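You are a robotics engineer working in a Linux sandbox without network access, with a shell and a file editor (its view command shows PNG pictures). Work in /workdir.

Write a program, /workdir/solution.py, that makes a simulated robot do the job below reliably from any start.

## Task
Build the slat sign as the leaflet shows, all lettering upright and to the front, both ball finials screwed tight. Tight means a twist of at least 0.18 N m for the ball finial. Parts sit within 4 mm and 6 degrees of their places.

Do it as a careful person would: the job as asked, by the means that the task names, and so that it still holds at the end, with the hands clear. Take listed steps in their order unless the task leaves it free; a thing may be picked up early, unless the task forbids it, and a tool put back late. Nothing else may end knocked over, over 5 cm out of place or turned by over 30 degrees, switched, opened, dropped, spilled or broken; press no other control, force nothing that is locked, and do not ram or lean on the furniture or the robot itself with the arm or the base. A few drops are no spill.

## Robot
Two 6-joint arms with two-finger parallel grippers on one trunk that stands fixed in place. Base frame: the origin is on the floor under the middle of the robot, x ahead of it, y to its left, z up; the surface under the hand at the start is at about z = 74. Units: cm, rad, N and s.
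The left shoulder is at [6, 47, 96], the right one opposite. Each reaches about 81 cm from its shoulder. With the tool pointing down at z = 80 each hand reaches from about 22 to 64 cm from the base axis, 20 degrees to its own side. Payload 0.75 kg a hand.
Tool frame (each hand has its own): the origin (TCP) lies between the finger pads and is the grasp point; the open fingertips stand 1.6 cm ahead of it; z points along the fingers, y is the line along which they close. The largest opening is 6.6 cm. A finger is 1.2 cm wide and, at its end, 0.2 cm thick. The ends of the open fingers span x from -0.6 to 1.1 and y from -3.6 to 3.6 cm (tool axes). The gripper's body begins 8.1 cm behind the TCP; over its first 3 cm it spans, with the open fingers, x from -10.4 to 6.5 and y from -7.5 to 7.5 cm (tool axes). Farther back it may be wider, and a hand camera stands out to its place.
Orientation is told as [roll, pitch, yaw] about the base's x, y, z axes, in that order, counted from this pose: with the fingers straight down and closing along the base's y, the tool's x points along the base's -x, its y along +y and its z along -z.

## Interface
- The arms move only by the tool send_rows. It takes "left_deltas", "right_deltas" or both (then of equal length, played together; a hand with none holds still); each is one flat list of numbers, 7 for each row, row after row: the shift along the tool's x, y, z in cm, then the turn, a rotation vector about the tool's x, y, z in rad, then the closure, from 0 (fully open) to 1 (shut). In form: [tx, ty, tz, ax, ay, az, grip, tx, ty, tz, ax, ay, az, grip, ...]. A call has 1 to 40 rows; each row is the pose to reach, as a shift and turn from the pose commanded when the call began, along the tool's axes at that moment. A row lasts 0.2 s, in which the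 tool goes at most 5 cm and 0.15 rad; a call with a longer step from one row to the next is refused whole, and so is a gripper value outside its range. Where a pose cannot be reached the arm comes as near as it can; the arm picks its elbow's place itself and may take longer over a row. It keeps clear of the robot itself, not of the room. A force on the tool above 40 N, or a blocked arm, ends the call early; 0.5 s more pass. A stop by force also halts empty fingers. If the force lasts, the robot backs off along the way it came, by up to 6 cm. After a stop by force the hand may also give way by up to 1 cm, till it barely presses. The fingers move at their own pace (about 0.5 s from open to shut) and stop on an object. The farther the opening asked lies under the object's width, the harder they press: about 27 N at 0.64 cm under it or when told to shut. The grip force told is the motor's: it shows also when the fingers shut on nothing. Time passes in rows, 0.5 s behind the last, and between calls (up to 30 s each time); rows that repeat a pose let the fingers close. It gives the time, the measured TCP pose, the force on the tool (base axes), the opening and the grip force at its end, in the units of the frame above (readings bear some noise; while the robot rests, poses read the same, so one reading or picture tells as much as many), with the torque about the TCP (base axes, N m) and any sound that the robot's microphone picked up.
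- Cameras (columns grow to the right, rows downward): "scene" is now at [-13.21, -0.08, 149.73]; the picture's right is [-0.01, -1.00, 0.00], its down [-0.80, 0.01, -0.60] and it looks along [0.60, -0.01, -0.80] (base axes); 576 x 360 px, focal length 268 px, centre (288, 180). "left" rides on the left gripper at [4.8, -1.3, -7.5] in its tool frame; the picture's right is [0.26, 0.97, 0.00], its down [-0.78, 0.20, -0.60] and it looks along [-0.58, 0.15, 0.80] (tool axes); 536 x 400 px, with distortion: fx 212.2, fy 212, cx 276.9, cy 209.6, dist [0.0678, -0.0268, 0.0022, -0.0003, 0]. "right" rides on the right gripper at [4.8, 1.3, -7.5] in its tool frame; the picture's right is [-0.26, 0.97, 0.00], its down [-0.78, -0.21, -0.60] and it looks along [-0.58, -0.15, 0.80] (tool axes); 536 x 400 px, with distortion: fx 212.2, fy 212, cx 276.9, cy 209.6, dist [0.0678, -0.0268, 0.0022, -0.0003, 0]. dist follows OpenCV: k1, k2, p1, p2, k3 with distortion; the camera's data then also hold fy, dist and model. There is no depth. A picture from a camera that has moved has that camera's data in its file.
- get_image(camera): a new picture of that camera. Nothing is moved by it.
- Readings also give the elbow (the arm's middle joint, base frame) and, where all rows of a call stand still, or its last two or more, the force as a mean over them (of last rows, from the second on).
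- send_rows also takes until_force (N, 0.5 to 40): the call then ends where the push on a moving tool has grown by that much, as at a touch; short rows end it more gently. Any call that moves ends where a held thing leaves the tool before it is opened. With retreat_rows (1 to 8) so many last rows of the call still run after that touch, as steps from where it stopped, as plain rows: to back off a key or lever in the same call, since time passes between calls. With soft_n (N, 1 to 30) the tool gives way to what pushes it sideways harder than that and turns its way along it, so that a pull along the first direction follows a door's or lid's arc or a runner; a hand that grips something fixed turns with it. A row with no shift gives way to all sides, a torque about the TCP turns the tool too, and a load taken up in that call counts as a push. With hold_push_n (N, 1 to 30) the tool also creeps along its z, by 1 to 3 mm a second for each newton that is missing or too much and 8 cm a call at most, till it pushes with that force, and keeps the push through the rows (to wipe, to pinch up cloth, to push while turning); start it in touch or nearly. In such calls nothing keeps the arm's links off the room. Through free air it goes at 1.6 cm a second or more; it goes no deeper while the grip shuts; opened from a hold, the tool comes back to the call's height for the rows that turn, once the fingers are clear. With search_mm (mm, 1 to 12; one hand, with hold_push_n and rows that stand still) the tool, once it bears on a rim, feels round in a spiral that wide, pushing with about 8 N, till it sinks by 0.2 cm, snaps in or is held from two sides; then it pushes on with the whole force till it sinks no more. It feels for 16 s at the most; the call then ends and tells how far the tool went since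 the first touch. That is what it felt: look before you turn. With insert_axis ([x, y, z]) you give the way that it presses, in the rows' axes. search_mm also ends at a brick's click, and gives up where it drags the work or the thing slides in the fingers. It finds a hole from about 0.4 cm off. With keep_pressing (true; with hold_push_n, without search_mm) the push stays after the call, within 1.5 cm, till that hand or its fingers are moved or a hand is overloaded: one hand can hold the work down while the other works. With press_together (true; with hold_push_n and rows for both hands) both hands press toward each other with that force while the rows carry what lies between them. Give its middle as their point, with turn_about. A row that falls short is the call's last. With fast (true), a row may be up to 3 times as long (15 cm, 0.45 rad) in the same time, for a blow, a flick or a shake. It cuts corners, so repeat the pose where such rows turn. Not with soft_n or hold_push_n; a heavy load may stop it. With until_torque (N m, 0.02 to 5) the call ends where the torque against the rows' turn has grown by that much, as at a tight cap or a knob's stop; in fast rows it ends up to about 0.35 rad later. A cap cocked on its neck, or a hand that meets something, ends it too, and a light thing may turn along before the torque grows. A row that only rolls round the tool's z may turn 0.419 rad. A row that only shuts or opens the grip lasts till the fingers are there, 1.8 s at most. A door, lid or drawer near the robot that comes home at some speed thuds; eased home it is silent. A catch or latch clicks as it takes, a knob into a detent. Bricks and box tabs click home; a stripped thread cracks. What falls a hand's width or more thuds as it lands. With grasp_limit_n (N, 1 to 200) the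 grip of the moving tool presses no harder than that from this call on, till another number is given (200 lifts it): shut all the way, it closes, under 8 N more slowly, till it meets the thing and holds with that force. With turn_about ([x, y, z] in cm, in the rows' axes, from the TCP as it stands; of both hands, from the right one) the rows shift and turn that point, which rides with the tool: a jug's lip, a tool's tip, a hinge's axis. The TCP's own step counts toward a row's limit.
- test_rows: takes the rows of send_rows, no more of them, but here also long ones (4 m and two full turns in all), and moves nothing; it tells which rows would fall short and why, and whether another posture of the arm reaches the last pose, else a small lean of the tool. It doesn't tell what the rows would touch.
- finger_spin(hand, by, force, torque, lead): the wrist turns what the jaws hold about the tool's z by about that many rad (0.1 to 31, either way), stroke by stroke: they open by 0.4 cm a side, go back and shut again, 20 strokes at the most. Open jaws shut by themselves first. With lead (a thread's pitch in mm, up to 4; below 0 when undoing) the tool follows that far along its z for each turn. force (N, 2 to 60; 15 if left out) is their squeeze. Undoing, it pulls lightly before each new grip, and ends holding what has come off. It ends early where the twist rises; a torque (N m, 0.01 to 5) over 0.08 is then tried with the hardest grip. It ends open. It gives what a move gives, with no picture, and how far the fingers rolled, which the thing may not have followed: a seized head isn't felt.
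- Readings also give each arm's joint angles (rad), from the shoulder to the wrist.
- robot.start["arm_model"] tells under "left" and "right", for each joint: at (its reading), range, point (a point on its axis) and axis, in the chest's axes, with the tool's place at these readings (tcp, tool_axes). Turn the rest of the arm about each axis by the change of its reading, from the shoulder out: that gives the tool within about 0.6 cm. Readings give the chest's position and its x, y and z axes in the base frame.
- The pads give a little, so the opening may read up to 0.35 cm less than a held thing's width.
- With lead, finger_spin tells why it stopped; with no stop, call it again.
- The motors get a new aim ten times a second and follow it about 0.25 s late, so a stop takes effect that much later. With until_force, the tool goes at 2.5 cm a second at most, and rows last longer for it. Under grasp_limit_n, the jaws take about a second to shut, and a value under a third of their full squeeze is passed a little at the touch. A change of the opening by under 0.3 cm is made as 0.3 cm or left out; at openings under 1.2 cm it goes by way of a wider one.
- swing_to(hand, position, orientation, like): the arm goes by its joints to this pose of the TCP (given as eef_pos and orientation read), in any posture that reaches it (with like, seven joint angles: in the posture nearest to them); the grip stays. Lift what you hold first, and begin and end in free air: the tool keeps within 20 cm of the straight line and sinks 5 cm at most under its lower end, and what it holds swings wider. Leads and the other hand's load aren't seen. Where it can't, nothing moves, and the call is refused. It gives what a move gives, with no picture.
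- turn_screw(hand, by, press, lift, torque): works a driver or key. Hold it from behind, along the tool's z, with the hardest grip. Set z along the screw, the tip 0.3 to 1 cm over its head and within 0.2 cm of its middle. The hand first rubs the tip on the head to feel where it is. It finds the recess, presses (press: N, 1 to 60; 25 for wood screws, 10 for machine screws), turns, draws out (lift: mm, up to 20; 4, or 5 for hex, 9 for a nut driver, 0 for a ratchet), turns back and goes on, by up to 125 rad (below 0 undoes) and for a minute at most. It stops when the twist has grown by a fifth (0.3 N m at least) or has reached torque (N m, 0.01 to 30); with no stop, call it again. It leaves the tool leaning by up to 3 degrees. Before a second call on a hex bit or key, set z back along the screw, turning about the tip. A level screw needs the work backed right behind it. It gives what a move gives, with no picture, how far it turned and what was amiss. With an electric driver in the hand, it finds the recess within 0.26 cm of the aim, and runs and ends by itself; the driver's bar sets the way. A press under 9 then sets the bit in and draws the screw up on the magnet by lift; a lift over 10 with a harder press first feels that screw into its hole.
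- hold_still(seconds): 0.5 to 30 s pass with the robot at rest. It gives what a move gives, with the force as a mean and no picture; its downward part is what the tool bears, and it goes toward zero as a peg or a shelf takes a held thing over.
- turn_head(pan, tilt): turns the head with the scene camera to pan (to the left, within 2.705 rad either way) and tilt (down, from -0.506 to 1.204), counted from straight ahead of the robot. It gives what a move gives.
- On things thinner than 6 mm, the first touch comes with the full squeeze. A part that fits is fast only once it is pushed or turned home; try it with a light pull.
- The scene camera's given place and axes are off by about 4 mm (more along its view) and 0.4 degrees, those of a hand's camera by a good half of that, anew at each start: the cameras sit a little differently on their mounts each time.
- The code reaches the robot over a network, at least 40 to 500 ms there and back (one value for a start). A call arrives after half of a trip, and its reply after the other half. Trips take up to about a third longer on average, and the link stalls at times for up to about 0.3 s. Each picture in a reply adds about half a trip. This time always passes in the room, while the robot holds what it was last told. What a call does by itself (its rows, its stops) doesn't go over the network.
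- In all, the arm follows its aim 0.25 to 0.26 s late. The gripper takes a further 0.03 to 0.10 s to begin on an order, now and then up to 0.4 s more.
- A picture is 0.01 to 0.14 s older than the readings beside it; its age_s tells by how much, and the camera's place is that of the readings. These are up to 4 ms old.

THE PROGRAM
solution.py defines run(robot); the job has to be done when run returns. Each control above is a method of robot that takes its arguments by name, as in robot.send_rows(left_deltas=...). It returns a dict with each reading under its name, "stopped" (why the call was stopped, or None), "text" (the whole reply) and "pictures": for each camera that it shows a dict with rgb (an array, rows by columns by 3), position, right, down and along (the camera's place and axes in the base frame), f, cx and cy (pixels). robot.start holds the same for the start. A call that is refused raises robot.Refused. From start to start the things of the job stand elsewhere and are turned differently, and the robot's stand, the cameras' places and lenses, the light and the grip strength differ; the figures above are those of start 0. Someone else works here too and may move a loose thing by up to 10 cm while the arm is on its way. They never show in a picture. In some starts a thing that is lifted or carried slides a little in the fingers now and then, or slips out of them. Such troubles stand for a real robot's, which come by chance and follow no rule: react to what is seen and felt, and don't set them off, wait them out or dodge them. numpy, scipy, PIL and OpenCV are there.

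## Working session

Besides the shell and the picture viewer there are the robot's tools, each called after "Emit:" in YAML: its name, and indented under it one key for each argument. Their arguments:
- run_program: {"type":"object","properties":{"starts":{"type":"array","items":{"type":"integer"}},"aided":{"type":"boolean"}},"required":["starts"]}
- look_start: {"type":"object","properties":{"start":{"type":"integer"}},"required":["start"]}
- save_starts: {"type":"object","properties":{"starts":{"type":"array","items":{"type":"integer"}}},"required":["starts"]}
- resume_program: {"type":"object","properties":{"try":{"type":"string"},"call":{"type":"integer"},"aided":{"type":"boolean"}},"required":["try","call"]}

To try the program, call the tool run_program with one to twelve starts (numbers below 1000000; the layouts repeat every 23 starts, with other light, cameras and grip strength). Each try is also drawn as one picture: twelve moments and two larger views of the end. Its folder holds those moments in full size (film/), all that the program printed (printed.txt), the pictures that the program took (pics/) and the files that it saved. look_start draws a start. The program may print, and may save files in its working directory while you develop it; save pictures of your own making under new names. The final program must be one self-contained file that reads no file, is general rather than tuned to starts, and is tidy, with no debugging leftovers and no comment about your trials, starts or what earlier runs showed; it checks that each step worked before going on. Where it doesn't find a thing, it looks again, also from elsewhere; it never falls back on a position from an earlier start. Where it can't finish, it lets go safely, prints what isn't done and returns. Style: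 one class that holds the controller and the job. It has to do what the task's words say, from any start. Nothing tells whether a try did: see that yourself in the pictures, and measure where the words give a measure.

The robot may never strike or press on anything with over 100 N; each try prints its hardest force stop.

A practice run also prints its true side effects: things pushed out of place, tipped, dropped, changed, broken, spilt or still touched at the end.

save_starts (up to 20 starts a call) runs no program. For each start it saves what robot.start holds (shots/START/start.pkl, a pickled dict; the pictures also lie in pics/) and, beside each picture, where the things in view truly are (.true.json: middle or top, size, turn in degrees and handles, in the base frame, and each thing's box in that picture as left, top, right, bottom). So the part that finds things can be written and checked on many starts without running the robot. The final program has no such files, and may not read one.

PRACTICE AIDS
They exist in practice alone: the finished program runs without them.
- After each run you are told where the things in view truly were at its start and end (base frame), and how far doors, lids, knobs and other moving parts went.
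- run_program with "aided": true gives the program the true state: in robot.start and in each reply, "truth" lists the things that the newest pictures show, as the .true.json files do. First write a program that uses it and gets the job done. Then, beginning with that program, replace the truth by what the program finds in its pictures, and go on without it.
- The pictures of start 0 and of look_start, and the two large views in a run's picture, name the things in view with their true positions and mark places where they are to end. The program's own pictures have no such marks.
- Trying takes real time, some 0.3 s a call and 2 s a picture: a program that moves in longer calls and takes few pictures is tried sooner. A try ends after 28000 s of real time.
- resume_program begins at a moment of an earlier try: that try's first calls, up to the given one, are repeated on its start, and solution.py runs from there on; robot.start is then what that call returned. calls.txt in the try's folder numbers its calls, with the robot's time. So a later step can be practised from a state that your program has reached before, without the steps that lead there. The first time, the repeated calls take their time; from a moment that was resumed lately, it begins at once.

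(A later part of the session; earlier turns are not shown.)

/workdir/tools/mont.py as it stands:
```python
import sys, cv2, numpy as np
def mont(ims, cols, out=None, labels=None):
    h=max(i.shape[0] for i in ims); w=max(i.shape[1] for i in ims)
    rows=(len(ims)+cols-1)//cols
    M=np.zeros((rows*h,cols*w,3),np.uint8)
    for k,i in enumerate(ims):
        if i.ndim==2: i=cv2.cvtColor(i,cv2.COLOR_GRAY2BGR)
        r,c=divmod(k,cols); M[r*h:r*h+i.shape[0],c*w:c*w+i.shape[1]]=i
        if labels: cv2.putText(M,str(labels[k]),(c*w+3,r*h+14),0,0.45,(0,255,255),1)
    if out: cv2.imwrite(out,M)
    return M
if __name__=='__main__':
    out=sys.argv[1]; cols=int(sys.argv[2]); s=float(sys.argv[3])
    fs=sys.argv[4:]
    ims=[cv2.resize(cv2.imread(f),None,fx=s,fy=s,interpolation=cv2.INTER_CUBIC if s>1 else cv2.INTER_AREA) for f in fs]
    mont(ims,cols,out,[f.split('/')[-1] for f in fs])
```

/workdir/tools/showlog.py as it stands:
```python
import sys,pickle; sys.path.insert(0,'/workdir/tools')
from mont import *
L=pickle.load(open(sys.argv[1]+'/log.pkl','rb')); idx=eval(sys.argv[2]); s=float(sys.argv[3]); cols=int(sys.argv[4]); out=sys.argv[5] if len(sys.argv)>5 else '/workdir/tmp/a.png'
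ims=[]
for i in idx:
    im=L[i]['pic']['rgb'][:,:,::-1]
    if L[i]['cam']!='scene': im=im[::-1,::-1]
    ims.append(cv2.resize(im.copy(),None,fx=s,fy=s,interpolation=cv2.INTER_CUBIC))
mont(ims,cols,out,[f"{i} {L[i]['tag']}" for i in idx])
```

View /workdir/tmp/a.png

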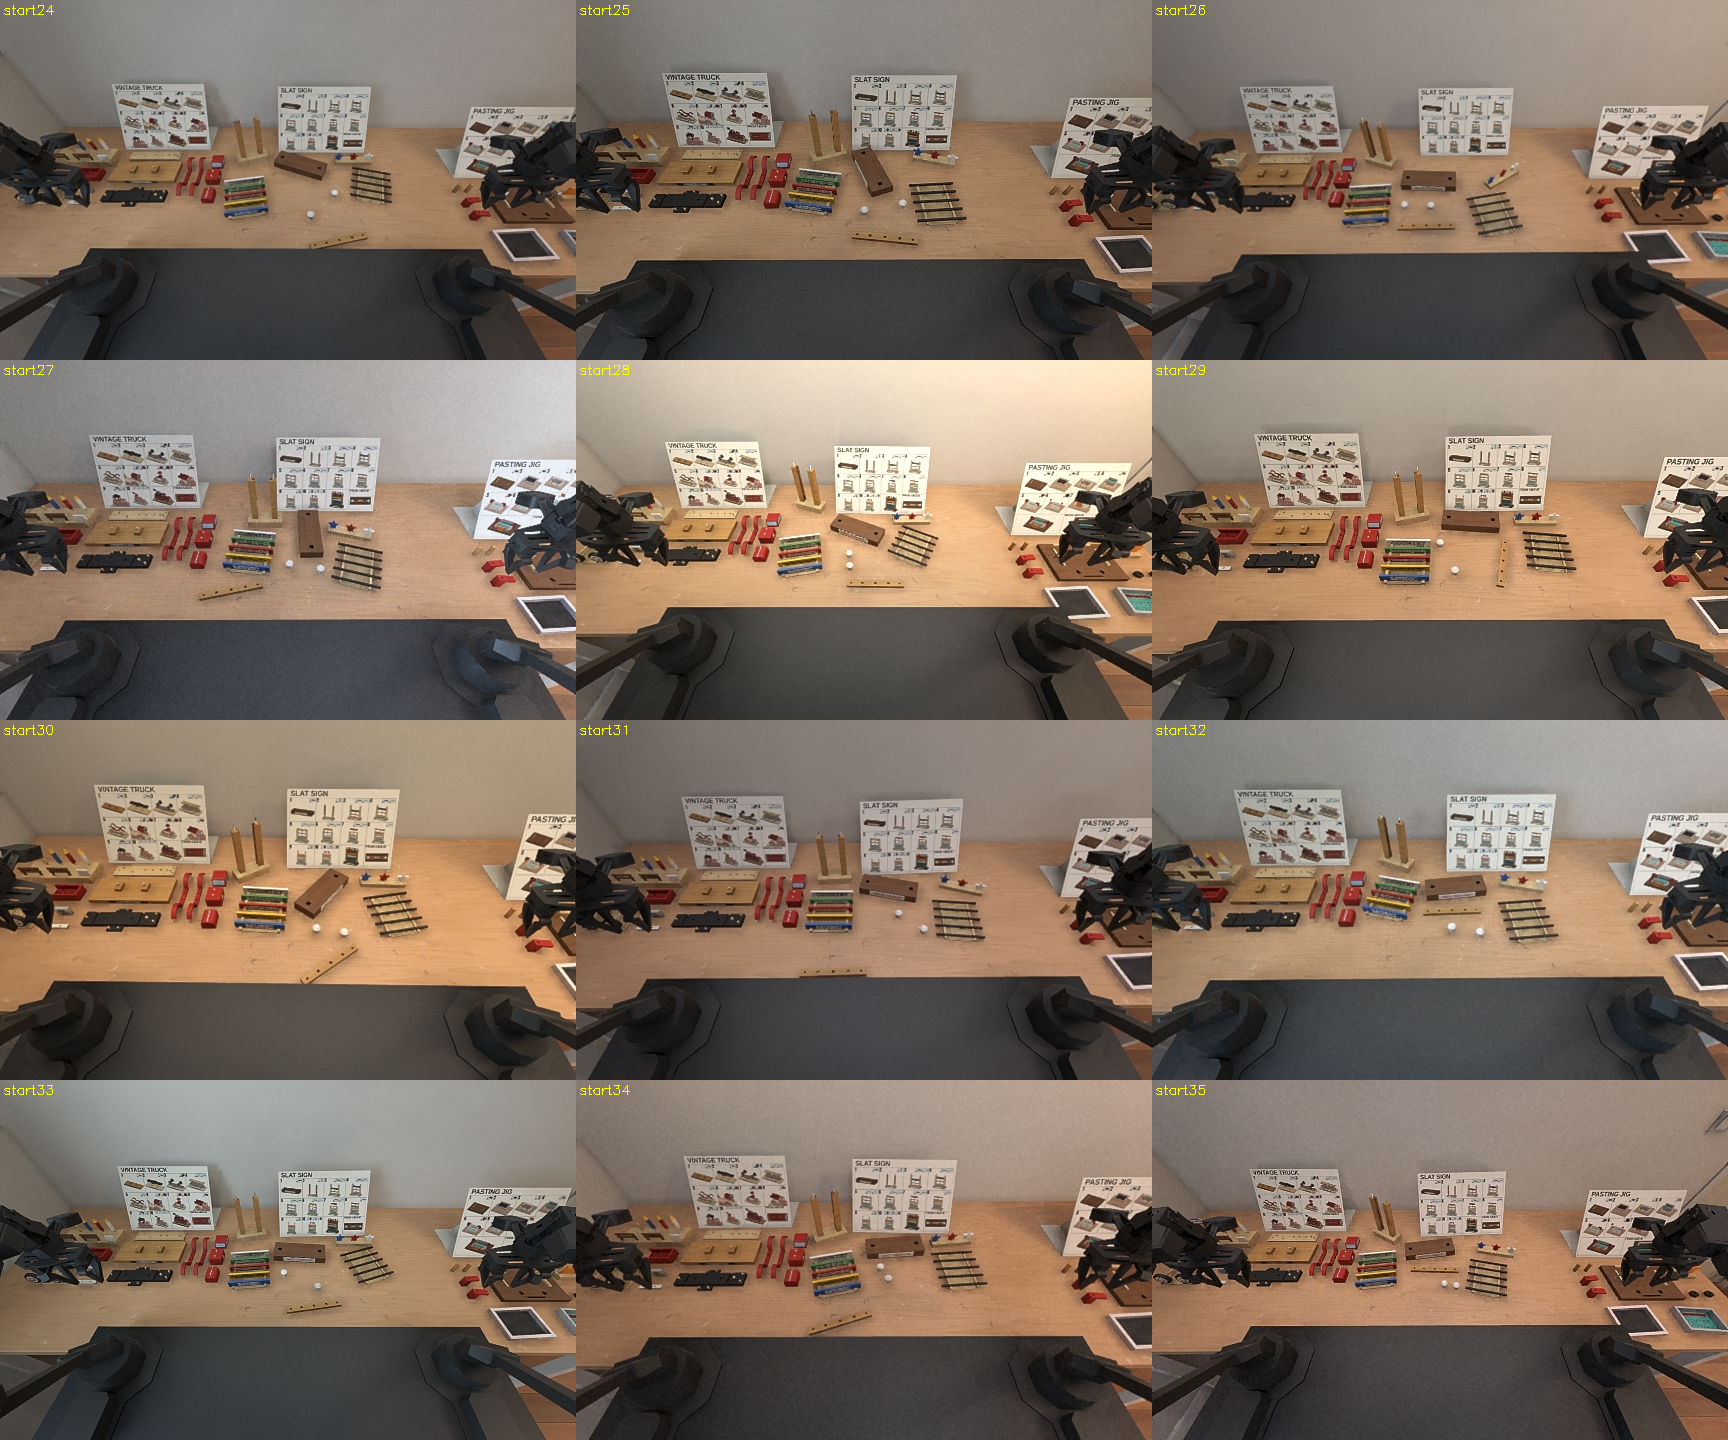

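View /workdir/tmp/c.png

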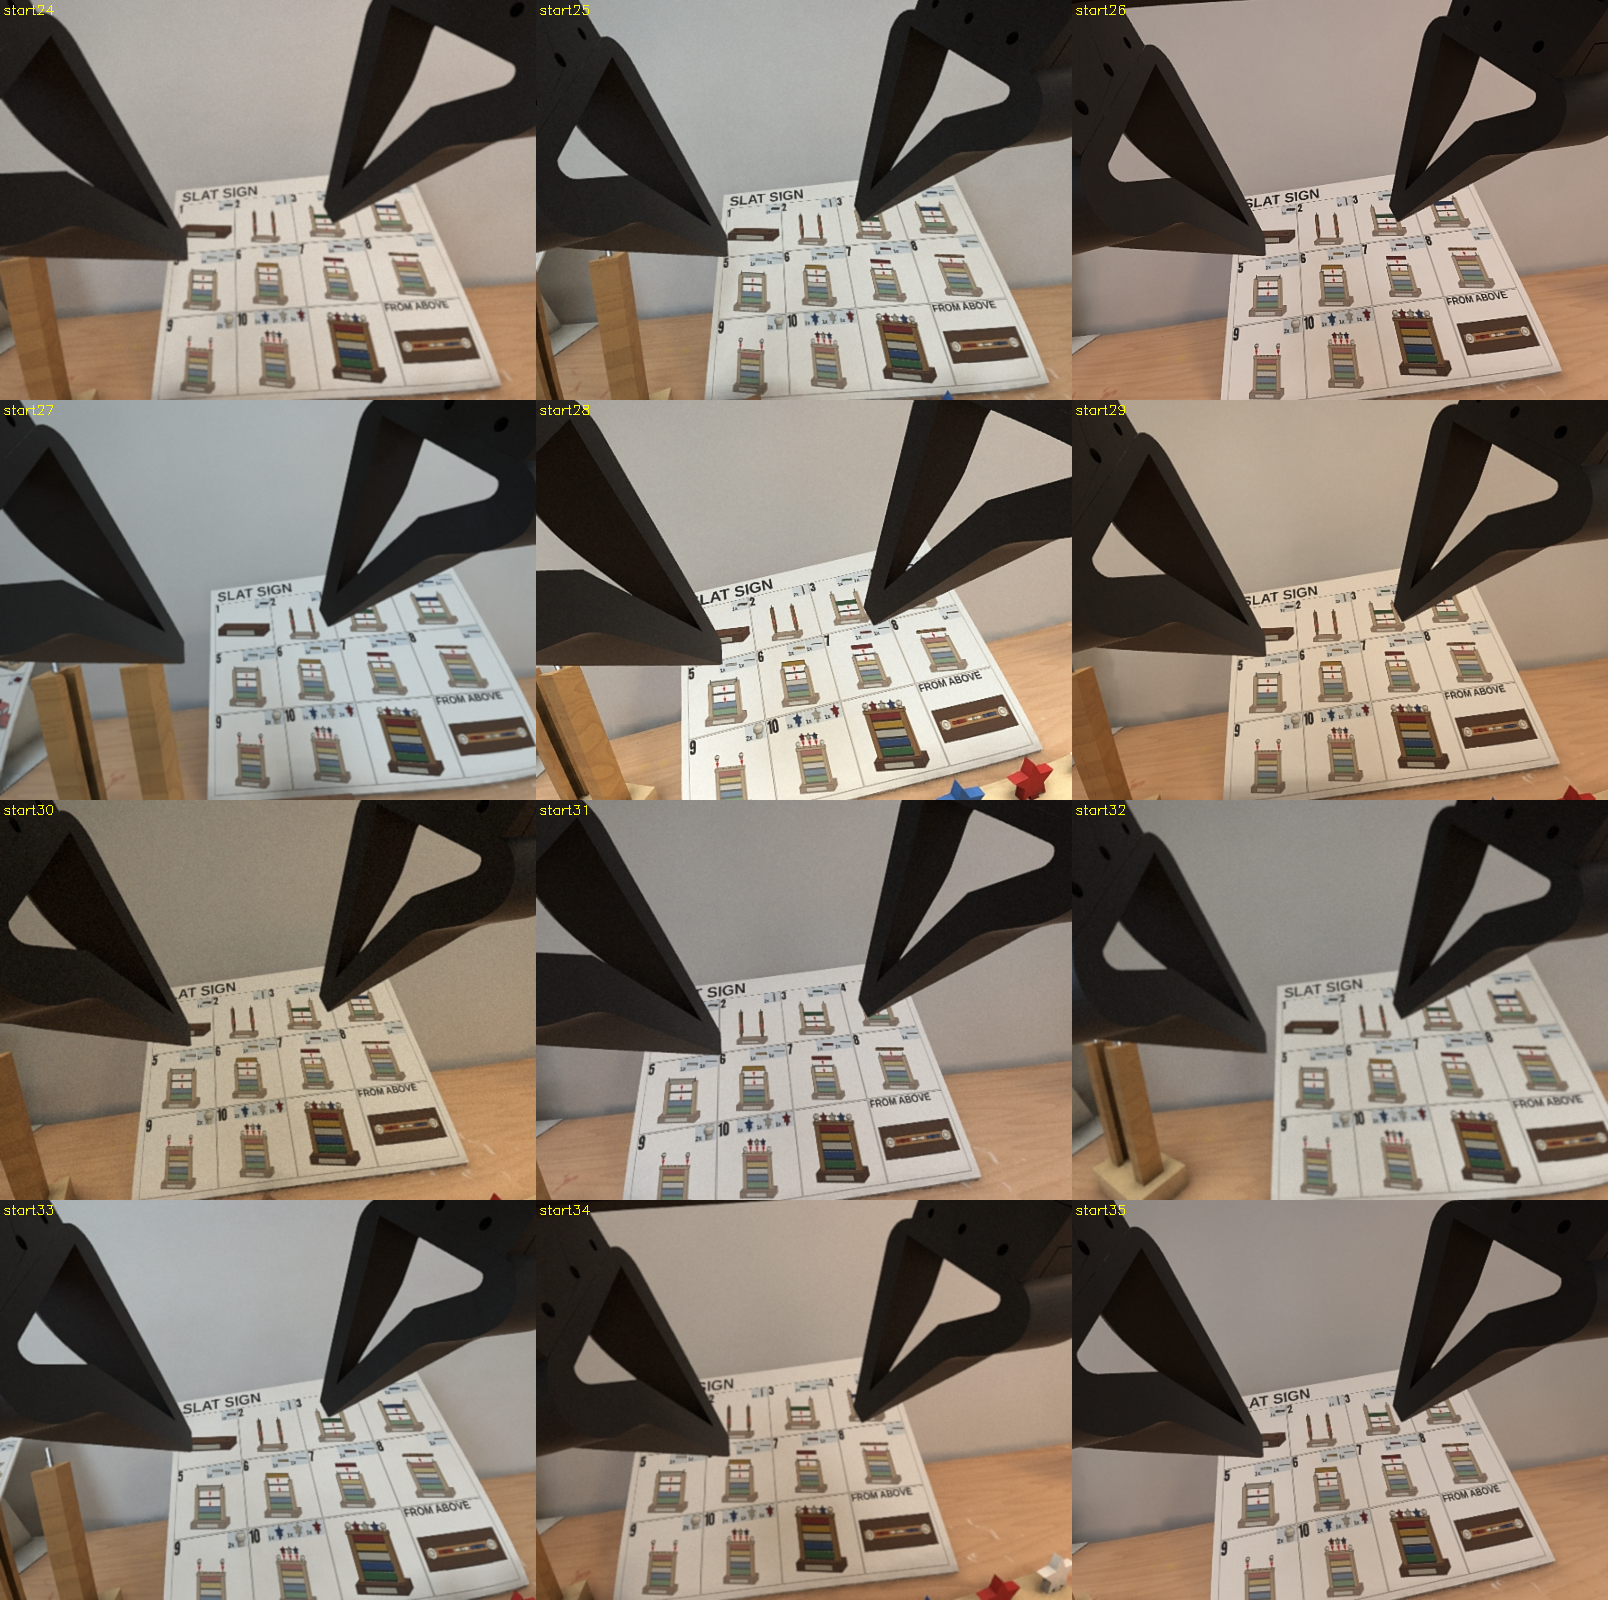

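View /workdir/tmp/b.png

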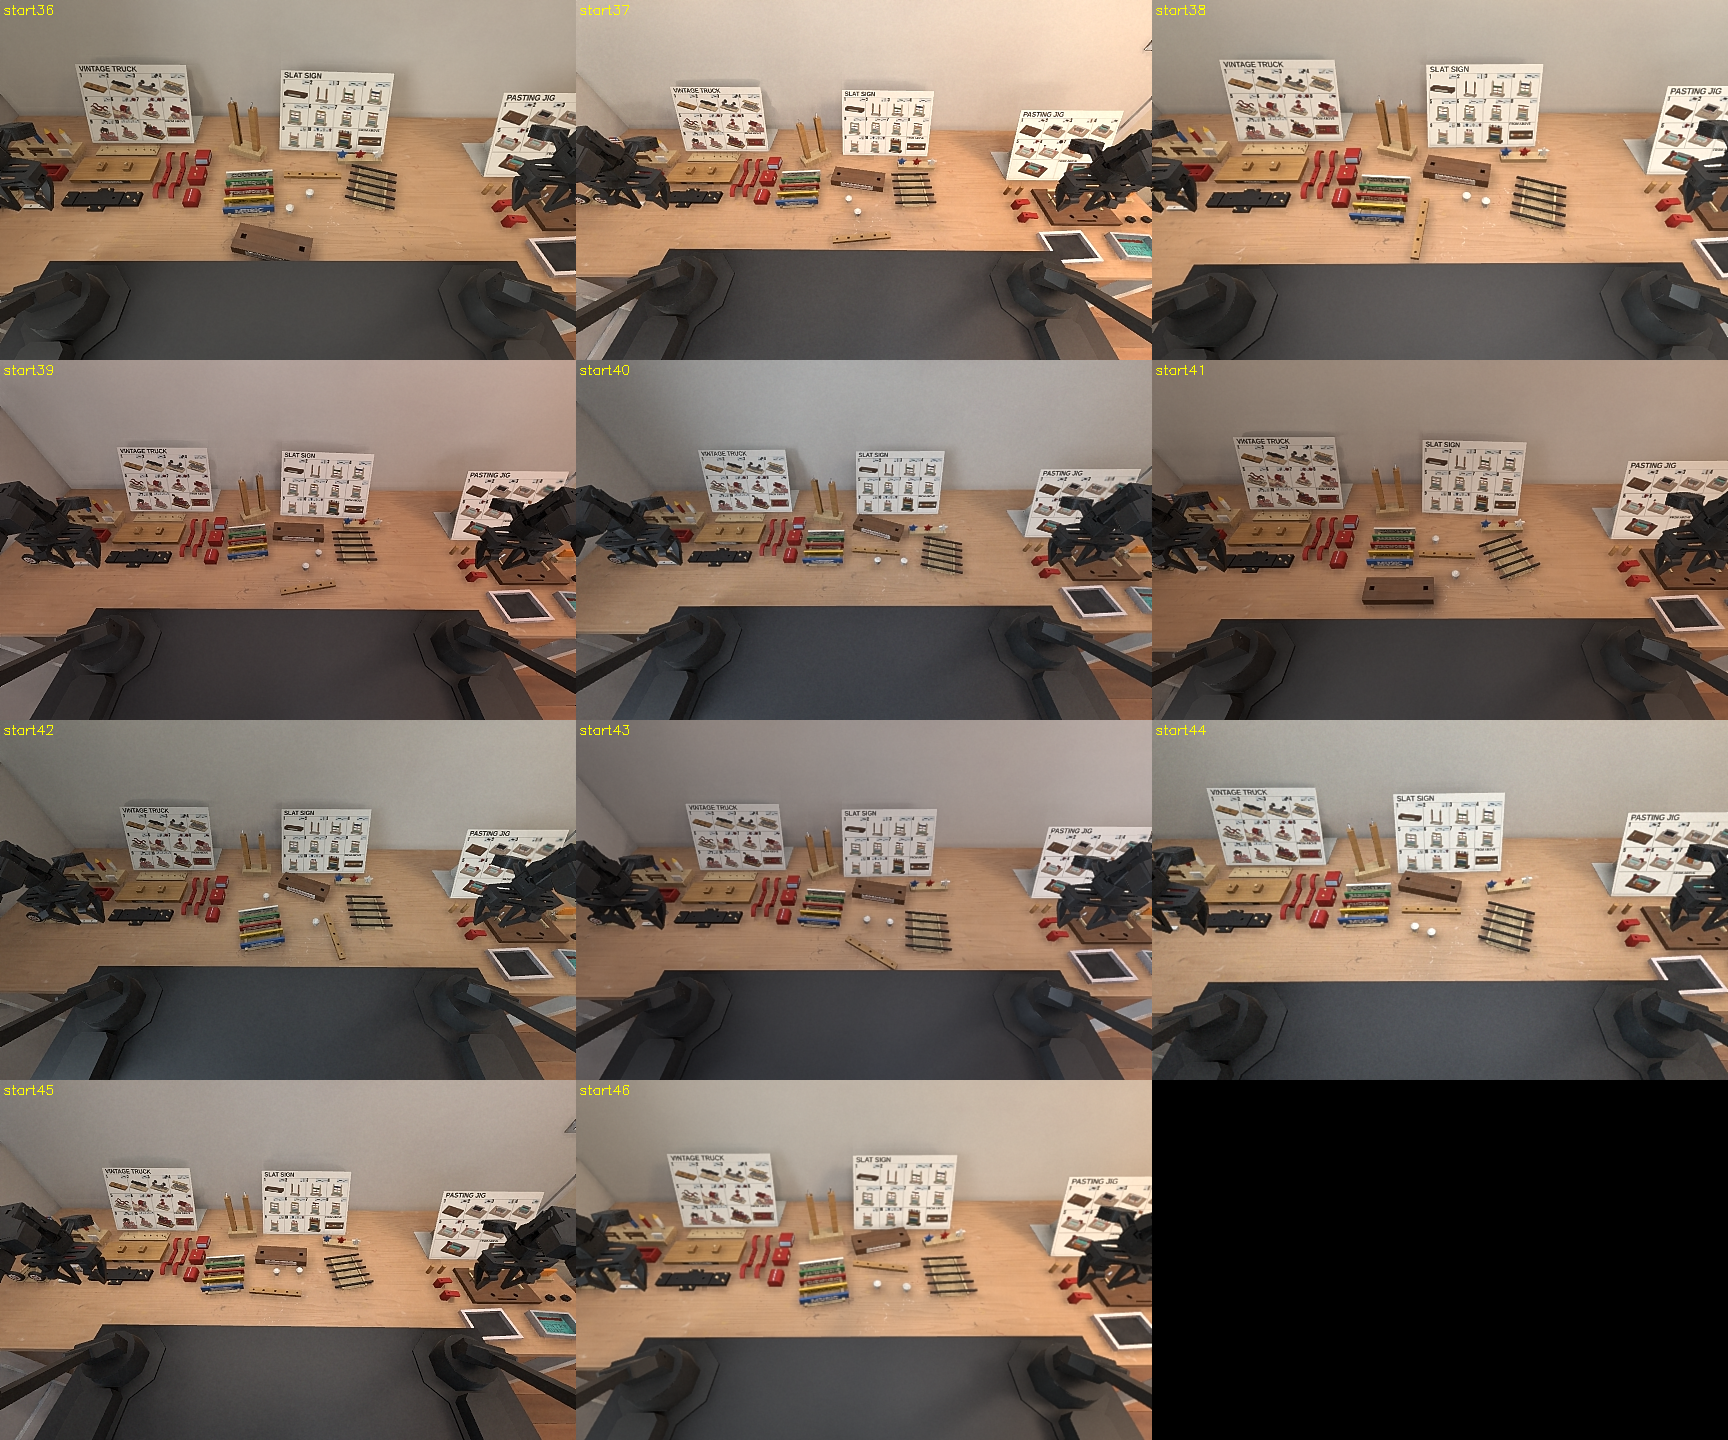

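View /workdir/tmp/d.png

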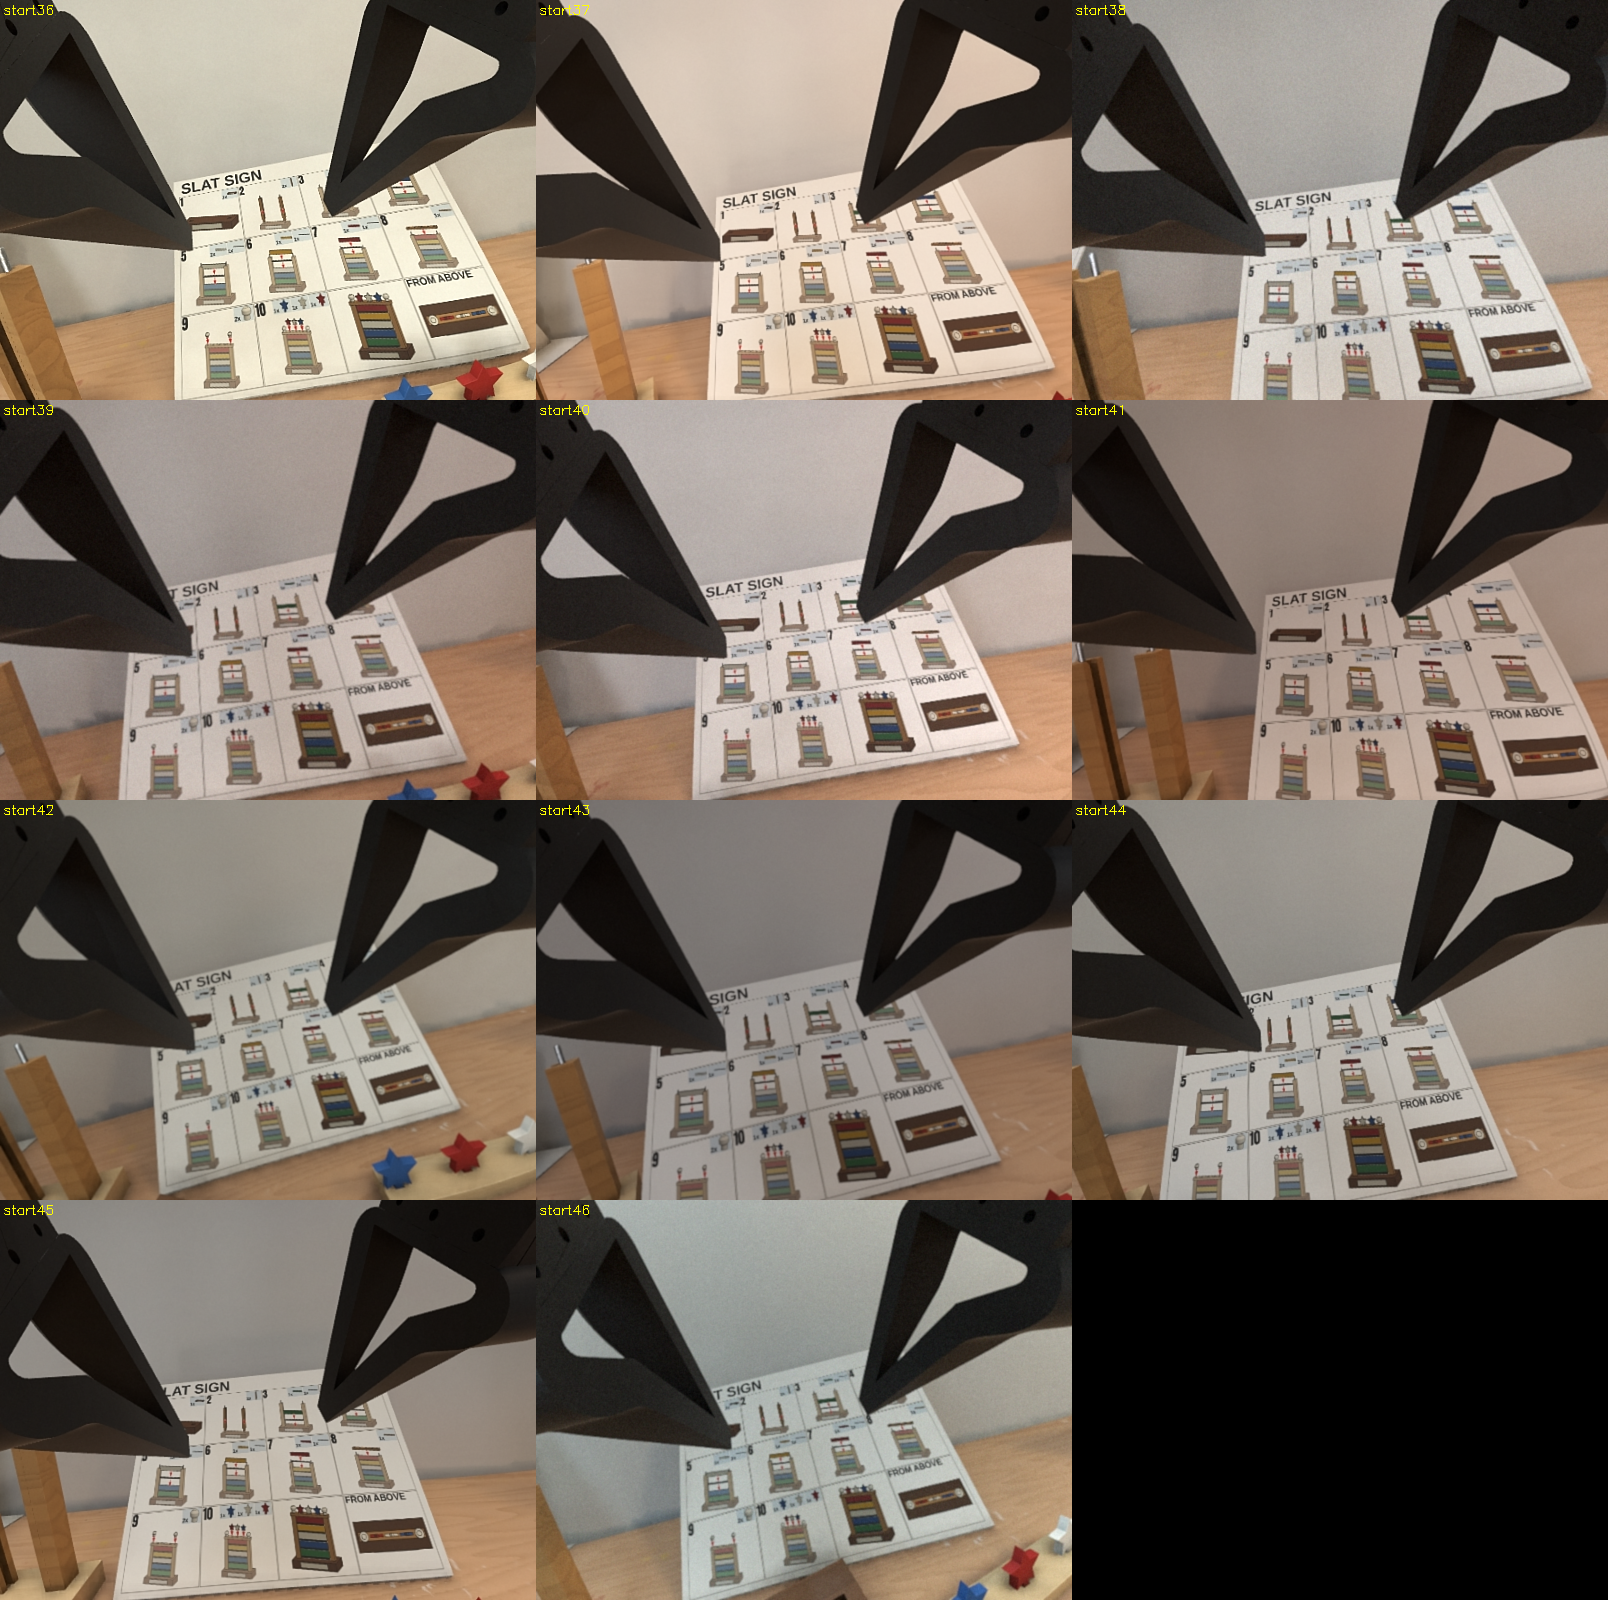

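```bash
cd /workdir && cat tmp/m6.py tmp/b2.py && python - <<'E'
import pickle,numpy as np
np.set_printoptions(precision=4,suppress=True,linewidth=200)
for s in (0,5):
    st=pickle.load(open(f'shots/{s}/start.pkl','rb'))
    print([k for k in st])
    print(st['arm_model']['left'])
    print(st['left_eef_pos'],st['left_orientation'],st['left_joint angles'],st['chest position'])
    print({k:v for k,v in st['pictures']['left'].items() if k!='rgb'})
L=pickle.load(open('runs/008_start24/log.pkl','rb'))
print(L[1]['last']['text']); print(L[1]['reply']['text'][:600]); print(list(L[1]['reply']))
E
```

```text
exec(open('tmp/m4.py').read().split("if __name__=='__main__':\n    ims")[0])
idx=[1,2,3,4,6,7,8,9]
V={i:View(L[i]['pic'],Node(mount(L[i]))) for i in idx}
M={i:mount(L[i]) for i in idx}
# params: a0(3) b0x, a1(x,y) at z=-4, b1(x,y) at z=-2, tip outer thickness
x0=np.array([-.27,.06,1.6,.75, -2.2,.35, 2.0,1.6, .1]+[0]*12,float)
def edges(x,w,sg):
    a0=np.array([x[0],x[1],x[2]]); b0=np.array([x[3],x[1],x[2]]); a1=np.array([x[4],x[5],-4]); b1=np.array([x[6],x[7],-2]); bo=b0+[0,x[8],0]
    E=[np.linspace(a0,a1,24)[1:],np.linspace(a0,b0,7)[1:-1],np.linspace(bo,b1,18)[1:]]
    return [(e+[0,w/2,0])*[1,sg,1] for e in E]
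def setcam(x,i): V[i].node.local=untwist(x[9:15] if i<6 else x[15:21])@M[i]
x=x0.copy()
for rad in [10,8,6,4,3,2,2]:
    obs=[]
    for i in idx:
        setcam(x,i); w=L[i]['last'][L[i]['cam']+'_grip_width']
        for sg in(1,-1):
            for k,e in enumerate(edges(x,w,sg)):
                if k==0 and w/2+.1<sg*V[i].node.local[1,3]+.4: continue
                if k==1 and w/2<sg*V[i].node.local[1,3]+1.5: continue
                px,ok=V[i].project(e); n=unit(px[-1]-px[0])@np.array([[0,1],[-1,0]]); N=np.tile(n,(len(px),1))
                c=V[i].project(np.array([[.2,(w/2+.5)*sg,-.6]]))[0][0]; dk=np.sign((c-px.mean(0))@n)*np.ones(len(px))
                off,s=V[i].edges_near(px,N,dk,rad); obs.append((i,w,sg,k,n,px@n+off,s*ok))
    def res(x):
        r=[]
        for i,w,sg,k,n,g,s in obs:
            setcam(x,i); r+=list((V[i].project(edges(x,w,sg)[k])[0]@n-g)*s)
        return np.r_[r,(x[2]-1.6)/.005,(x[0]+x[3]-.5)/.02,x[9:]/np.tile([.15,.15,.15,.003,.003,.003],2)]
    x=least_squares(res,x,loss='cauchy',f_scale=rad/3).x
    print(rad,x,np.median(np.abs(res(x))))
ims=[]
for i in [1,3,4,6,8,9]:
    setcam(x,i); im=np.clip(255*(V[i].rgb[:,:,::-1]/160)**.6,0,255).astype(np.uint8).copy(); w=L[i]['last'][L[i]['cam']+'_grip_width']
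    for sg in(1,-1):
        for e in edges(x,w,sg):
            for p in V[i].project(e)[0]: cv2.circle(im,tuple((p*16).astype(int)),16,(0,0,255),-1,cv2.LINE_AA,4)
        pts=np.array([[-.27,0,1.6],[.77,0,1.6],[-.27,.2,1.6],[.77,.2,1.6],[-2.5,.35,-4.8],[-2.3,2.2,-4.8],[2.0,1.7,-2],[2.0,.2,-2],[-1.6,1.7,-2]]),np.array([[x,y,z] for y in(.25,2.4) for x,z in[(1.7,-2),(2.85,-3.2),(3.0,-4.6),(2.3,-7.6),(-2.7,-7.6),(-2.5,-4.6)]])
        for P in pts:
            px=V[i].project((P+[0,w/2,0])*[1,sg,1])[0]; cv2.polylines(im,[cv2.convexHull(px.astype(np.int32))],True,(0,200,0),1)
    ims.append(im)
mont(ims,3,'tmp/a.png')
exec(open('/workdir/tools/dev.py').read())
run=sys.argv[1]
L=pickle.load(open(run+'/log.pkl','rb')); tr=L[0]['reply']['truth']
things=[]
for t in tr:
    s=np.array(t['size'])/2
    if 'star' in t['name']: continue
    sh=Shape()
    if 'post' in t['name']: sh.box([-1.2,-1.2,-9.2],[1.2,1.2,9.4])
    elif 'foot' in t['name']:
        sh.box([-11.5,-4.25,-1.8],[11.5,4.25,1.8]); [sh.hole(np.array([x,0,1.8]),1.6) for x in(-8.9,8.9)]
    elif 'rail' in t['name']:
        sh.box(-s,s); [sh.hole(np.array([x,0,.7]),.88) for x in(-4.8,0,4.8)]; [sh.hole(np.array([x,0,.7]),.8,10) for x in(-8.9,8.9)]
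    else: sh.box(-s,s)
    sl=[.04,.04,.03,.02,.002,.006] if 'slat' in t['name'] else [.04,.04,.01,.002,.002,.006]
    if 'post' in t['name']: sl=[.04,.04,.01,.005,.005,.006]
    things.append(Node(flat(*t['centre'],t['yaw']*DEG),sl,sh,name=t['name']))
views=[]
for i,l in enumerate(L):
    if l['cam']=='scene': hand=Node(camT(l['pic']),[.4,.4,.6,.007,.007,.007]); v=View(l['pic'],hand)
    else:
        T=readT(l['last'],l['cam']); hand=Node(T,[.6]*3+[.05]*3); v=View(l['pic'],Node(inv(T)@camT(l['pic']),parent=hand))
    v.hand=hand; v.l=l; views.append(v)
for h in ['left','right']:
    m=(np.percentile([v.rgb.max(2) for v in views if v.l['cam']==h],85,axis=0)<85).astype(np.uint8)
    m=cv2.dilate(m,np.ones((7,7),np.uint8))
    for v in views:
        if v.l['cam']==h: v.mask=m
_h=View.hidden
def hid(self,points,blockers):
    o=_h(self,points,blockers)
    if hasattr(self,'mask') and len(points):
        px=self.project(points)[0].round().astype(int); o|=self.mask[px[:,1],px[:,0]]>0
    return o
View.hidden=hid
sl=[t.slack.copy() for t in things]
for t in things: t.slack=np.zeros(6)
for i,v in enumerate(views):
    best=None; T0=v.hand.local.copy()
    near=[t for t in things if np.linalg.norm(t.world[:3,3]-v.node.world[:3,3])<(45 if i else 200)]
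    for du,dv,roll,piv in shifts(v,near,things,26,np.arange(-6,7,2)*DEG):
        v.hand.local=T0.copy()
        a,b=v.rays([piv,piv+[du,dv]]); C=v.node.world
        Rr=rot(np.cross(b,a))@rot(-b*roll)
        v.hand.local=pose(C[:3,3],Rr@C[:3,:3])@inv(C)@T0
        sc=fit([(v,t) for t in things],lambda v:things,(6,4,3,3,2,1.5))
        s=sc[:,0]@sc[:,1]
        if best is None or s>best[0]: best=(s,v.hand.local.copy(),sc[:,0].sum())
    v.hand.local=best[1]
for t,s in zip(things,sl): t.slack=s
sc=fit([(v,t) for v in views for t in things],lambda v:things,(3,2,2,1.5,1.5))
out=[]
for i,v in enumerate(views):
    s=sc.reshape(len(views),-1,2)[i]
    out.append((v.l['cam'],v.l['last'],v.hand.rest,v.hand.local,v.hand.spread,s[:,0]@s[:,1]/s[:,0].sum(),v.node.local))
print(np.array([o[5] for o in out]))
pickle.dump((out,[(t.name,t.world) for t in things]),open(run+'/cal.pkl','wb'))
['stopped', 'text', 'clock', 'left_eef_pos', 'left_orientation', 'left_ft_force', 'left_torque', 'left_grip_width', 'left_grasp_force', 'left_joint angles', 'left_elbow', 'right_eef_pos', 'right_orientation', 'right_ft_force', 'right_torque', 'right_grip_width', 'right_grasp_force', 'right_joint angles', 'right_elbow', 'chest position', 'chest axes', 'head pan, tilt', 'pictures', 'arm_model']
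{'at': [0.89064, 0.22794, 0.0, 1.48894, 0.00157, 1.44635, 0.88541], 'range': [[-3.05433, 3.05433], [-1.81514, 1.22173], [0.0, 0.0], [0.03491, 3.10669], [-3.05433, 3.05433], [-1.8326, 2.19911], [-3.05433, 3.05433]], 'point': [[6.0, 47.0, -4.8], [6.0, 47.0, 0.0], [6.0, 47.0, 0.0], [13.91, 37.22, 27.88], [26.36, 21.84, 24.97], [32.58, 14.14, 23.51], [32.42, 14.31, 13.04]], 'axis': [[0.0, 0.0, -1.0], [0.7775, 0.6289, 0.0], [0.0, 0.0, 0.0], [0.7775, 0.6289, 0.0], [-0.6222, 0.7692, 0.1455], [0.7773, 0.6291, -0.0016], [0.0149, -0.0158, 0.9998]], 'slides': [False, False, False, False, False, False, False], 'tcp': [32.29, 14.46, 3.54], 'tool_axes': [[-0.9999, 0.0041, 0.0141], [0.0043, 0.9999, 0.0157], [-0.0141, 0.0158, -0.9998]]}
[32.28, 14.47, 99.52] [0.016, 0.014, -0.004] [0.89, 0.229, 0.0, 1.489, 0.002, 1.447, 0.885] [0.01, -0.01, 95.99]
{'position': array([ 27.62,  13.15, 107.11]), 'right': array([-0.2518,  0.9676,  0.0178]), 'down': array([0.7849, 0.1934, 0.5886]), 'along': array([ 0.5661,  0.1622, -0.8082]), 'f': 212.2, 'cx': 276.9, 'cy': 209.6, 'fy': 212.0, 'dist': array([ 0.0678, -0.0268,  0.0022, -0.0003,  0.    ]), 'model': 'radial', 'age_s': 0.052}
['stopped', 'text', 'clock', 'left_eef_pos', 'left_orientation', 'left_ft_force', 'left_torque', 'left_grip_width', 'left_grasp_force', 'left_joint angles', 'left_elbow', 'right_eef_pos', 'right_orientation', 'right_ft_force', 'right_torque', 'right_grip_width', 'right_grasp_force', 'right_joint angles', 'right_elbow', 'chest position', 'chest axes', 'head pan, tilt', 'pictures', 'arm_model']
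{'at': [0.86656, 0.06789, 0.0, 1.43082, 0.00035, 1.66557, 0.86254], 'range': [[-3.05433, 3.05433], [-1.81514, 1.22173], [0.0, 0.0], [0.03491, 3.10669], [-3.05433, 3.05433], [-1.8326, 2.19911], [-3.05433, 3.05433]], 'point': [[6.0, 47.0, -4.8], [6.0, 47.0, 0.0], [6.0, 47.0, 0.0], [11.16, 40.92, 29.53], [24.08, 25.72, 30.97], [30.54, 18.12, 31.69], [30.38, 18.3, 21.22]], 'axis': [[0.0, 0.0, -1.0], [0.7621, 0.6474, 0.0], [0.0, 0.0, 0.0], [0.7621, 0.6474, 0.0], [-0.6458, 0.7601, -0.0721], [0.7621, 0.6474, -0.0004], [0.015, -0.017, 0.9997]], 'slides': [False, False, False, False, False, False, False], 'tcp': [30.25, 18.46, 11.72], 'tool_axes': [[-0.9999, 0.0031, 0.0142], [0.0034, 0.9999, 0.0169], [-0.0142, 0.0169, -0.9998]]}
[30.25, 18.45, 107.73] [0.017, 0.014, -0.003] [0.867, 0.068, 0.0, 1.431, 0.0, 1.665, 0.862] [-0.01, -0.0, 96.02]
{'position': array([ 25.63,  17.06, 115.29]), 'right': array([-0.253 ,  0.9673,  0.0175]), 'down': array([0.7845, 0.1945, 0.5889]), 'along': array([ 0.5662,  0.1627, -0.808 ]), 'f': 212.2, 'cx': 276.9, 'cy': 209.6, 'fy': 212.0, 'dist': array([ 0.0678, -0.0268,  0.0022, -0.0003,  0.    ]), 'model': 'radial', 'age_s': 0.033}
clock: 9.1
left_eef_pos: [20.04, 51.97, 104.83]
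left_orientation: [-0.003, 0.009, -0.002]
left_ft_force: [2.3, -0.1, 1.8]
left_torque: [0.08, -0.03, 0.05]
left_grip_width: 6.59
left_grasp_force: 0.0
left_joint angles: [-0.34, -0.703, 0.0, 2.204, 0.0, 1.649, -0.342]
left_elbow: [-7.99, 41.99, 122.7]
right_eef_pos: [55.61, -13.29, 100.59]
right_orientation: [-0.023, -0.845, 0.192]
right_ft_force: [-4.8, -4.3, -0.7]
right_torque: [-0.08, 0.07, -0.04]
right_grip_width: 6.59
right_grasp_force: 0.1
right_joint angles: [0.731, 0.421, 0.0, 1.388, -0.681, 0.695, 0.937]
right_elbow: [19.21, -35.2, 120.9]
chest position: [-0.01, -0.01, 96.0]
chest axes: [[1.0, 0.0001, 0.0], [-0.0001, 1.0, 0.0], [0.0, 0.0, 1.0]]
head pan, tilt: [0.0, 0.848]
taken
['stopped', 'text', 'taken', 'truth']
```

```bash
cd /workdir && python - <<'E'
import pickle
for r in ['005_start0','006_start0','007_start0']:
    L=pickle.load(open(f'runs/{r}/log.pkl','rb'))
    print(r,[(i,l['cam'][0],l['tag']) for i,l in enumerate(L)])
E
cat tmp/e4.py | head -60; cat tmp/c1.py
```

```text
005_start0 [(0, 's', ''), (1, 'l', 'posttop1'), (2, 'l', 'posttop0'), (3, 'l', 'postside0'), (4, 'l', 'postside1'), (5, 'l', 'postbase'), (6, 'l', 'slats'), (7, 'l', 'slats'), (8, 'l', 'slats'), (9, 'l', 'slats'), (10, 'l', 'slats'), (11, 'r', 'spacers'), (12, 'r', 'spacers'), (13, 'r', 'stars'), (14, 'r', 'stars'), (15, 'r', 'foot'), (16, 'r', 'rail'), (17, 'r', 'finial'), (18, 'r', 'finial')]
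006_start0 [(0, 's', ''), (1, 'l', 'g0 6.6'), (2, 'l', 'g0.3 4.6'), (3, 'l', 'g0.6 2.6'), (4, 'l', 'g0.88 0.8'), (5, 'l', 'g1.0 0.0'), (6, 'r', 'g0 6.6'), (7, 'r', 'g0.3 4.6'), (8, 'r', 'g0.6 2.6'), (9, 'r', 'g0.88 0.8'), (10, 'r', 'g1.0 0.0'), (11, 'r', 'other'), (12, 'r', 'other'), (13, 'r', 'other'), (14, 'r', 'other')]
007_start0 [(0, 's', ''), (1, 'l', '0'), (2, 'l', '1'), (3, 'l', '2'), (4, 'l', '3'), (5, 'l', '4'), (6, 'l', '5'), (7, 'l', '6'), (8, 'l', '7'), (9, 'l', '8'), (10, 'l', '9'), (11, 'l', '10'), (12, 'l', '11'), (13, 'l', '12'), (14, 'l', '13'), (15, 'l', '14'), (16, 'l', '15'), (17, 'l', '16'), (18, 'l', '17'), (19, 'l', '18'), (20, 'l', '19'), (21, 'l', '20'), (22, 'l', '21'), (23, 'r', '0'), (24, 'r', '1'), (25, 'r', '2'), (26, 'r', '3'), (27, 'r', '4'), (28, 'r', '5'), (29, 'r', '6'), (30, 'r', '7'), (31, 'r', '8'), (32, 'r', '9'), (33, 'r', '10'), (34, 'r', '11'), (35, 'r', '12'), (36, 'r', '13'), (37, 'r', '14'), (38, 'r', '15'), (39, 'r', '16'), (40, 'r', '17'), (41, 'r', '18'), (42, 'r', '19'), (43, 'r', '20'), (44, 'r', '21')]
def run(robot):
    b=Bot2(robot); rng=np.random.default_rng(1)
    for h,s in(('left',1),('right',-1)):
        b.last=robot.swing_to(hand=h,position=[25,40*s,105],orientation=[0,0,0]); b.cmd[h]=(np.array([25,40.*s,105]),rpy(0,0,0))
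    print(b.last['text'])
    robot.turn_head(pan=0,tilt=0.85)
    r=b.snap('scene'); tr=r['truth']
    def get(n): return [t for t in tr if t['name']==n]
    data=[]
    def jmove(h,q):
        a=b.arm[h]; p0,R0_=b.cmd[h]; q0,_=a.ik(p0,R0_,b.q(h))
        n=int(np.clip(np.abs(q-q0).max()/0.05,3,38)); rows=[]
        for k in list(range(1,n+1))+[n]*2:
            p,R=a.fk(q0+(q-q0)*k/n)
            rows+=list(R0_.T@(p-p0))+list(Rot.from_matrix(R0_.T@R).as_rotvec())+[0]
        b.last=robot.send_rows(**{h+'_deltas':[float(x) for x in rows]}); b.cmd[h]=(p,R)
        data.append((h,q0,q,{k:v for k,v in b.last.items() if k not in('pictures','truth')}))
        if b.last['stopped']: print(b.last['text'])
    for h,s,S in(('left',1,get('red slat')[0]['centre']),('right',-1,np.mean([t['centre'] for t in get('spacer strip')],0))):
        a=b.arm[h]; home=b.q(h); qp=home; k=0
        while k<22:
            T=np.array(S)+[rng.uniform(-3,3),rng.uniform(-8,3)*s,0]
            R=leanR(rng.uniform(-100,30)*s,rng.uniform(0,50),rng.uniform(-120,120)); p=lookpose(h,T,R,rng.uniform(20,36),rng.uniform(8,25))
            q,e=a.ik(p,R,qp)
            if e>.01 or q[2]<.4 or q[4]<.35 or abs(q[3])>1.4 or abs(q[5])>2.6 or np.abs(q-qp).max()>1.7: continue
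            ok=True
            for u in np.linspace(0,1,12):
                pp,RR=a.fk(qp+(q-qp)*u); pts=np.array([[0,0,2],[-11,0,-8],[7,0,-8],[0,8,-8],[0,-8,-8]])@RR.T+pp
                ok&=pts[:,2].min()>84 and pts[:,0].max()<59
            if not ok: continue
            jmove(h,q); b.snap(h,str(k)); qp=q; k+=1
        jmove(h,(qp+home)/2-[0,.1,.1,0,0,0]); jmove(h,home)
    pickle.dump(data,open('steps.pkl','wb'))
    b.save()
exec(open('/workdir/tools/dev.py').read())
from kin import Arm
from scipy.optimize import least_squares
MASS=[(1,.79,[.02,0,.68]),]
def torque(a,q):
    p,R,P,A=a.chain(q)
    ms=[(1,.79,P[1]+.7*(P[2]-P[1])),(2,.32,(P[2]+P[3])/2),(3,.41,(P[3]+P[4])/2),(4,.115,P[4]+.65*(P[5]-P[4])),(5,.6,p-R[:,2]*10.5-R[:,0]*1.0)]
    return np.array([sum(A[j]@np.cross((c-P[j])/100,[0,0,-9.81*m]) for k,m,c in ms if k>=j) for j in range(6)])
if __name__=='__main__':
  for s in [0,10,17]:
    st=pickle.load(open(f'shots/{s}/start.pkl','rb'))
    D=pickle.load(open(f'runs/007_start{s}/steps.pkl','rb')); out,_=pickle.load(open(f'runs/007_start{s}/cal.pkl','rb'))
    for h in['left','right']:
        a=Arm(st,h); E=[];S=[];TQ=[]
        for hh,q0,qc,l in D:
            if hh!=h: continue
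            T=readT(l,h); q,_=a.ik(T[:3,3],T[:3,:3],qc)
            E.append(qc-q); S.append(np.where(np.abs(qc-q0)>.05,np.sign(qc-q0),np.nan)); TQ.append(torque(a,q))
        E,S,TQ=map(np.array,(E,S,TQ)); print('start',s,h)
        for j in range(6):
            k=np.isfinite(S[:,j]); M=np.c_[np.ones(k.sum()),TQ[k,j],S[k,j]]; x=np.linalg.lstsq(M,E[k,j]*1000,rcond=1e-6)[0]
            print('  j',j,'const,per Nm,dead',x,'rms',np.std(M@x-E[k,j]*1000).round(1),'tq range',TQ[:,j].min().round(2),TQ[:,j].max().round(2))
        O=[o for o in out if o[0]==h and o[5]>.6]
        Q=[a.ik(o[2][:3,3],o[2][:3,:3],np.array(o[1][h+'_joint angles'])[a.keep])[0] for o in O]; TQ=np.array([torque(a,q) for q in Q])
        for name,use in[('off',0),('off+flex',1),('+backlash',2)]:
            def res(x):
                r=[]
                for o,q,t in zip(O,Q,TQ):
                    dq=x[:6]+(x[12:18]*t if use>0 else 0)+(x[18:24]*np.tanh(t/.05) if use>1 else 0)
                    r.append(twist(inv(o[3])@pose(*a.fk(q+dq))@untwist(x[6:12]))/[.1,.1,.1,.004,.004,.004])
                return np.r_[np.ravel(r),x[:6]/.05,x[6:12]/[.2,.2,.2,.005,.005,.005],x[12:18]/.02,x[18:]/.02]
            x=least_squares(res,np.zeros(24),loss='soft_l1').x; r=res(x)[:-24].reshape(-1,6)
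            print('  ',name,len(O),'rms mm/deg',np.sqrt((r**2).mean(0))*[1,1,1,.23,.23,.23],'off',x[:6]/DEG,'cam',x[6:12]/[.1,.1,.1,DEG,DEG,DEG],'flex',x[12:18]/DEG,'bl',x[18:]/DEG)
```

```bash
cd /workdir && python tools/showlog.py runs/005_start0 "[5,6,8,11,13,14,17,18,1]" 1 3 tmp/a.png && python tools/showlog.py runs/006_start0 "[1,3,4,11,12,13]" 1 3 tmp/b.png
```

```text
(no output)
```

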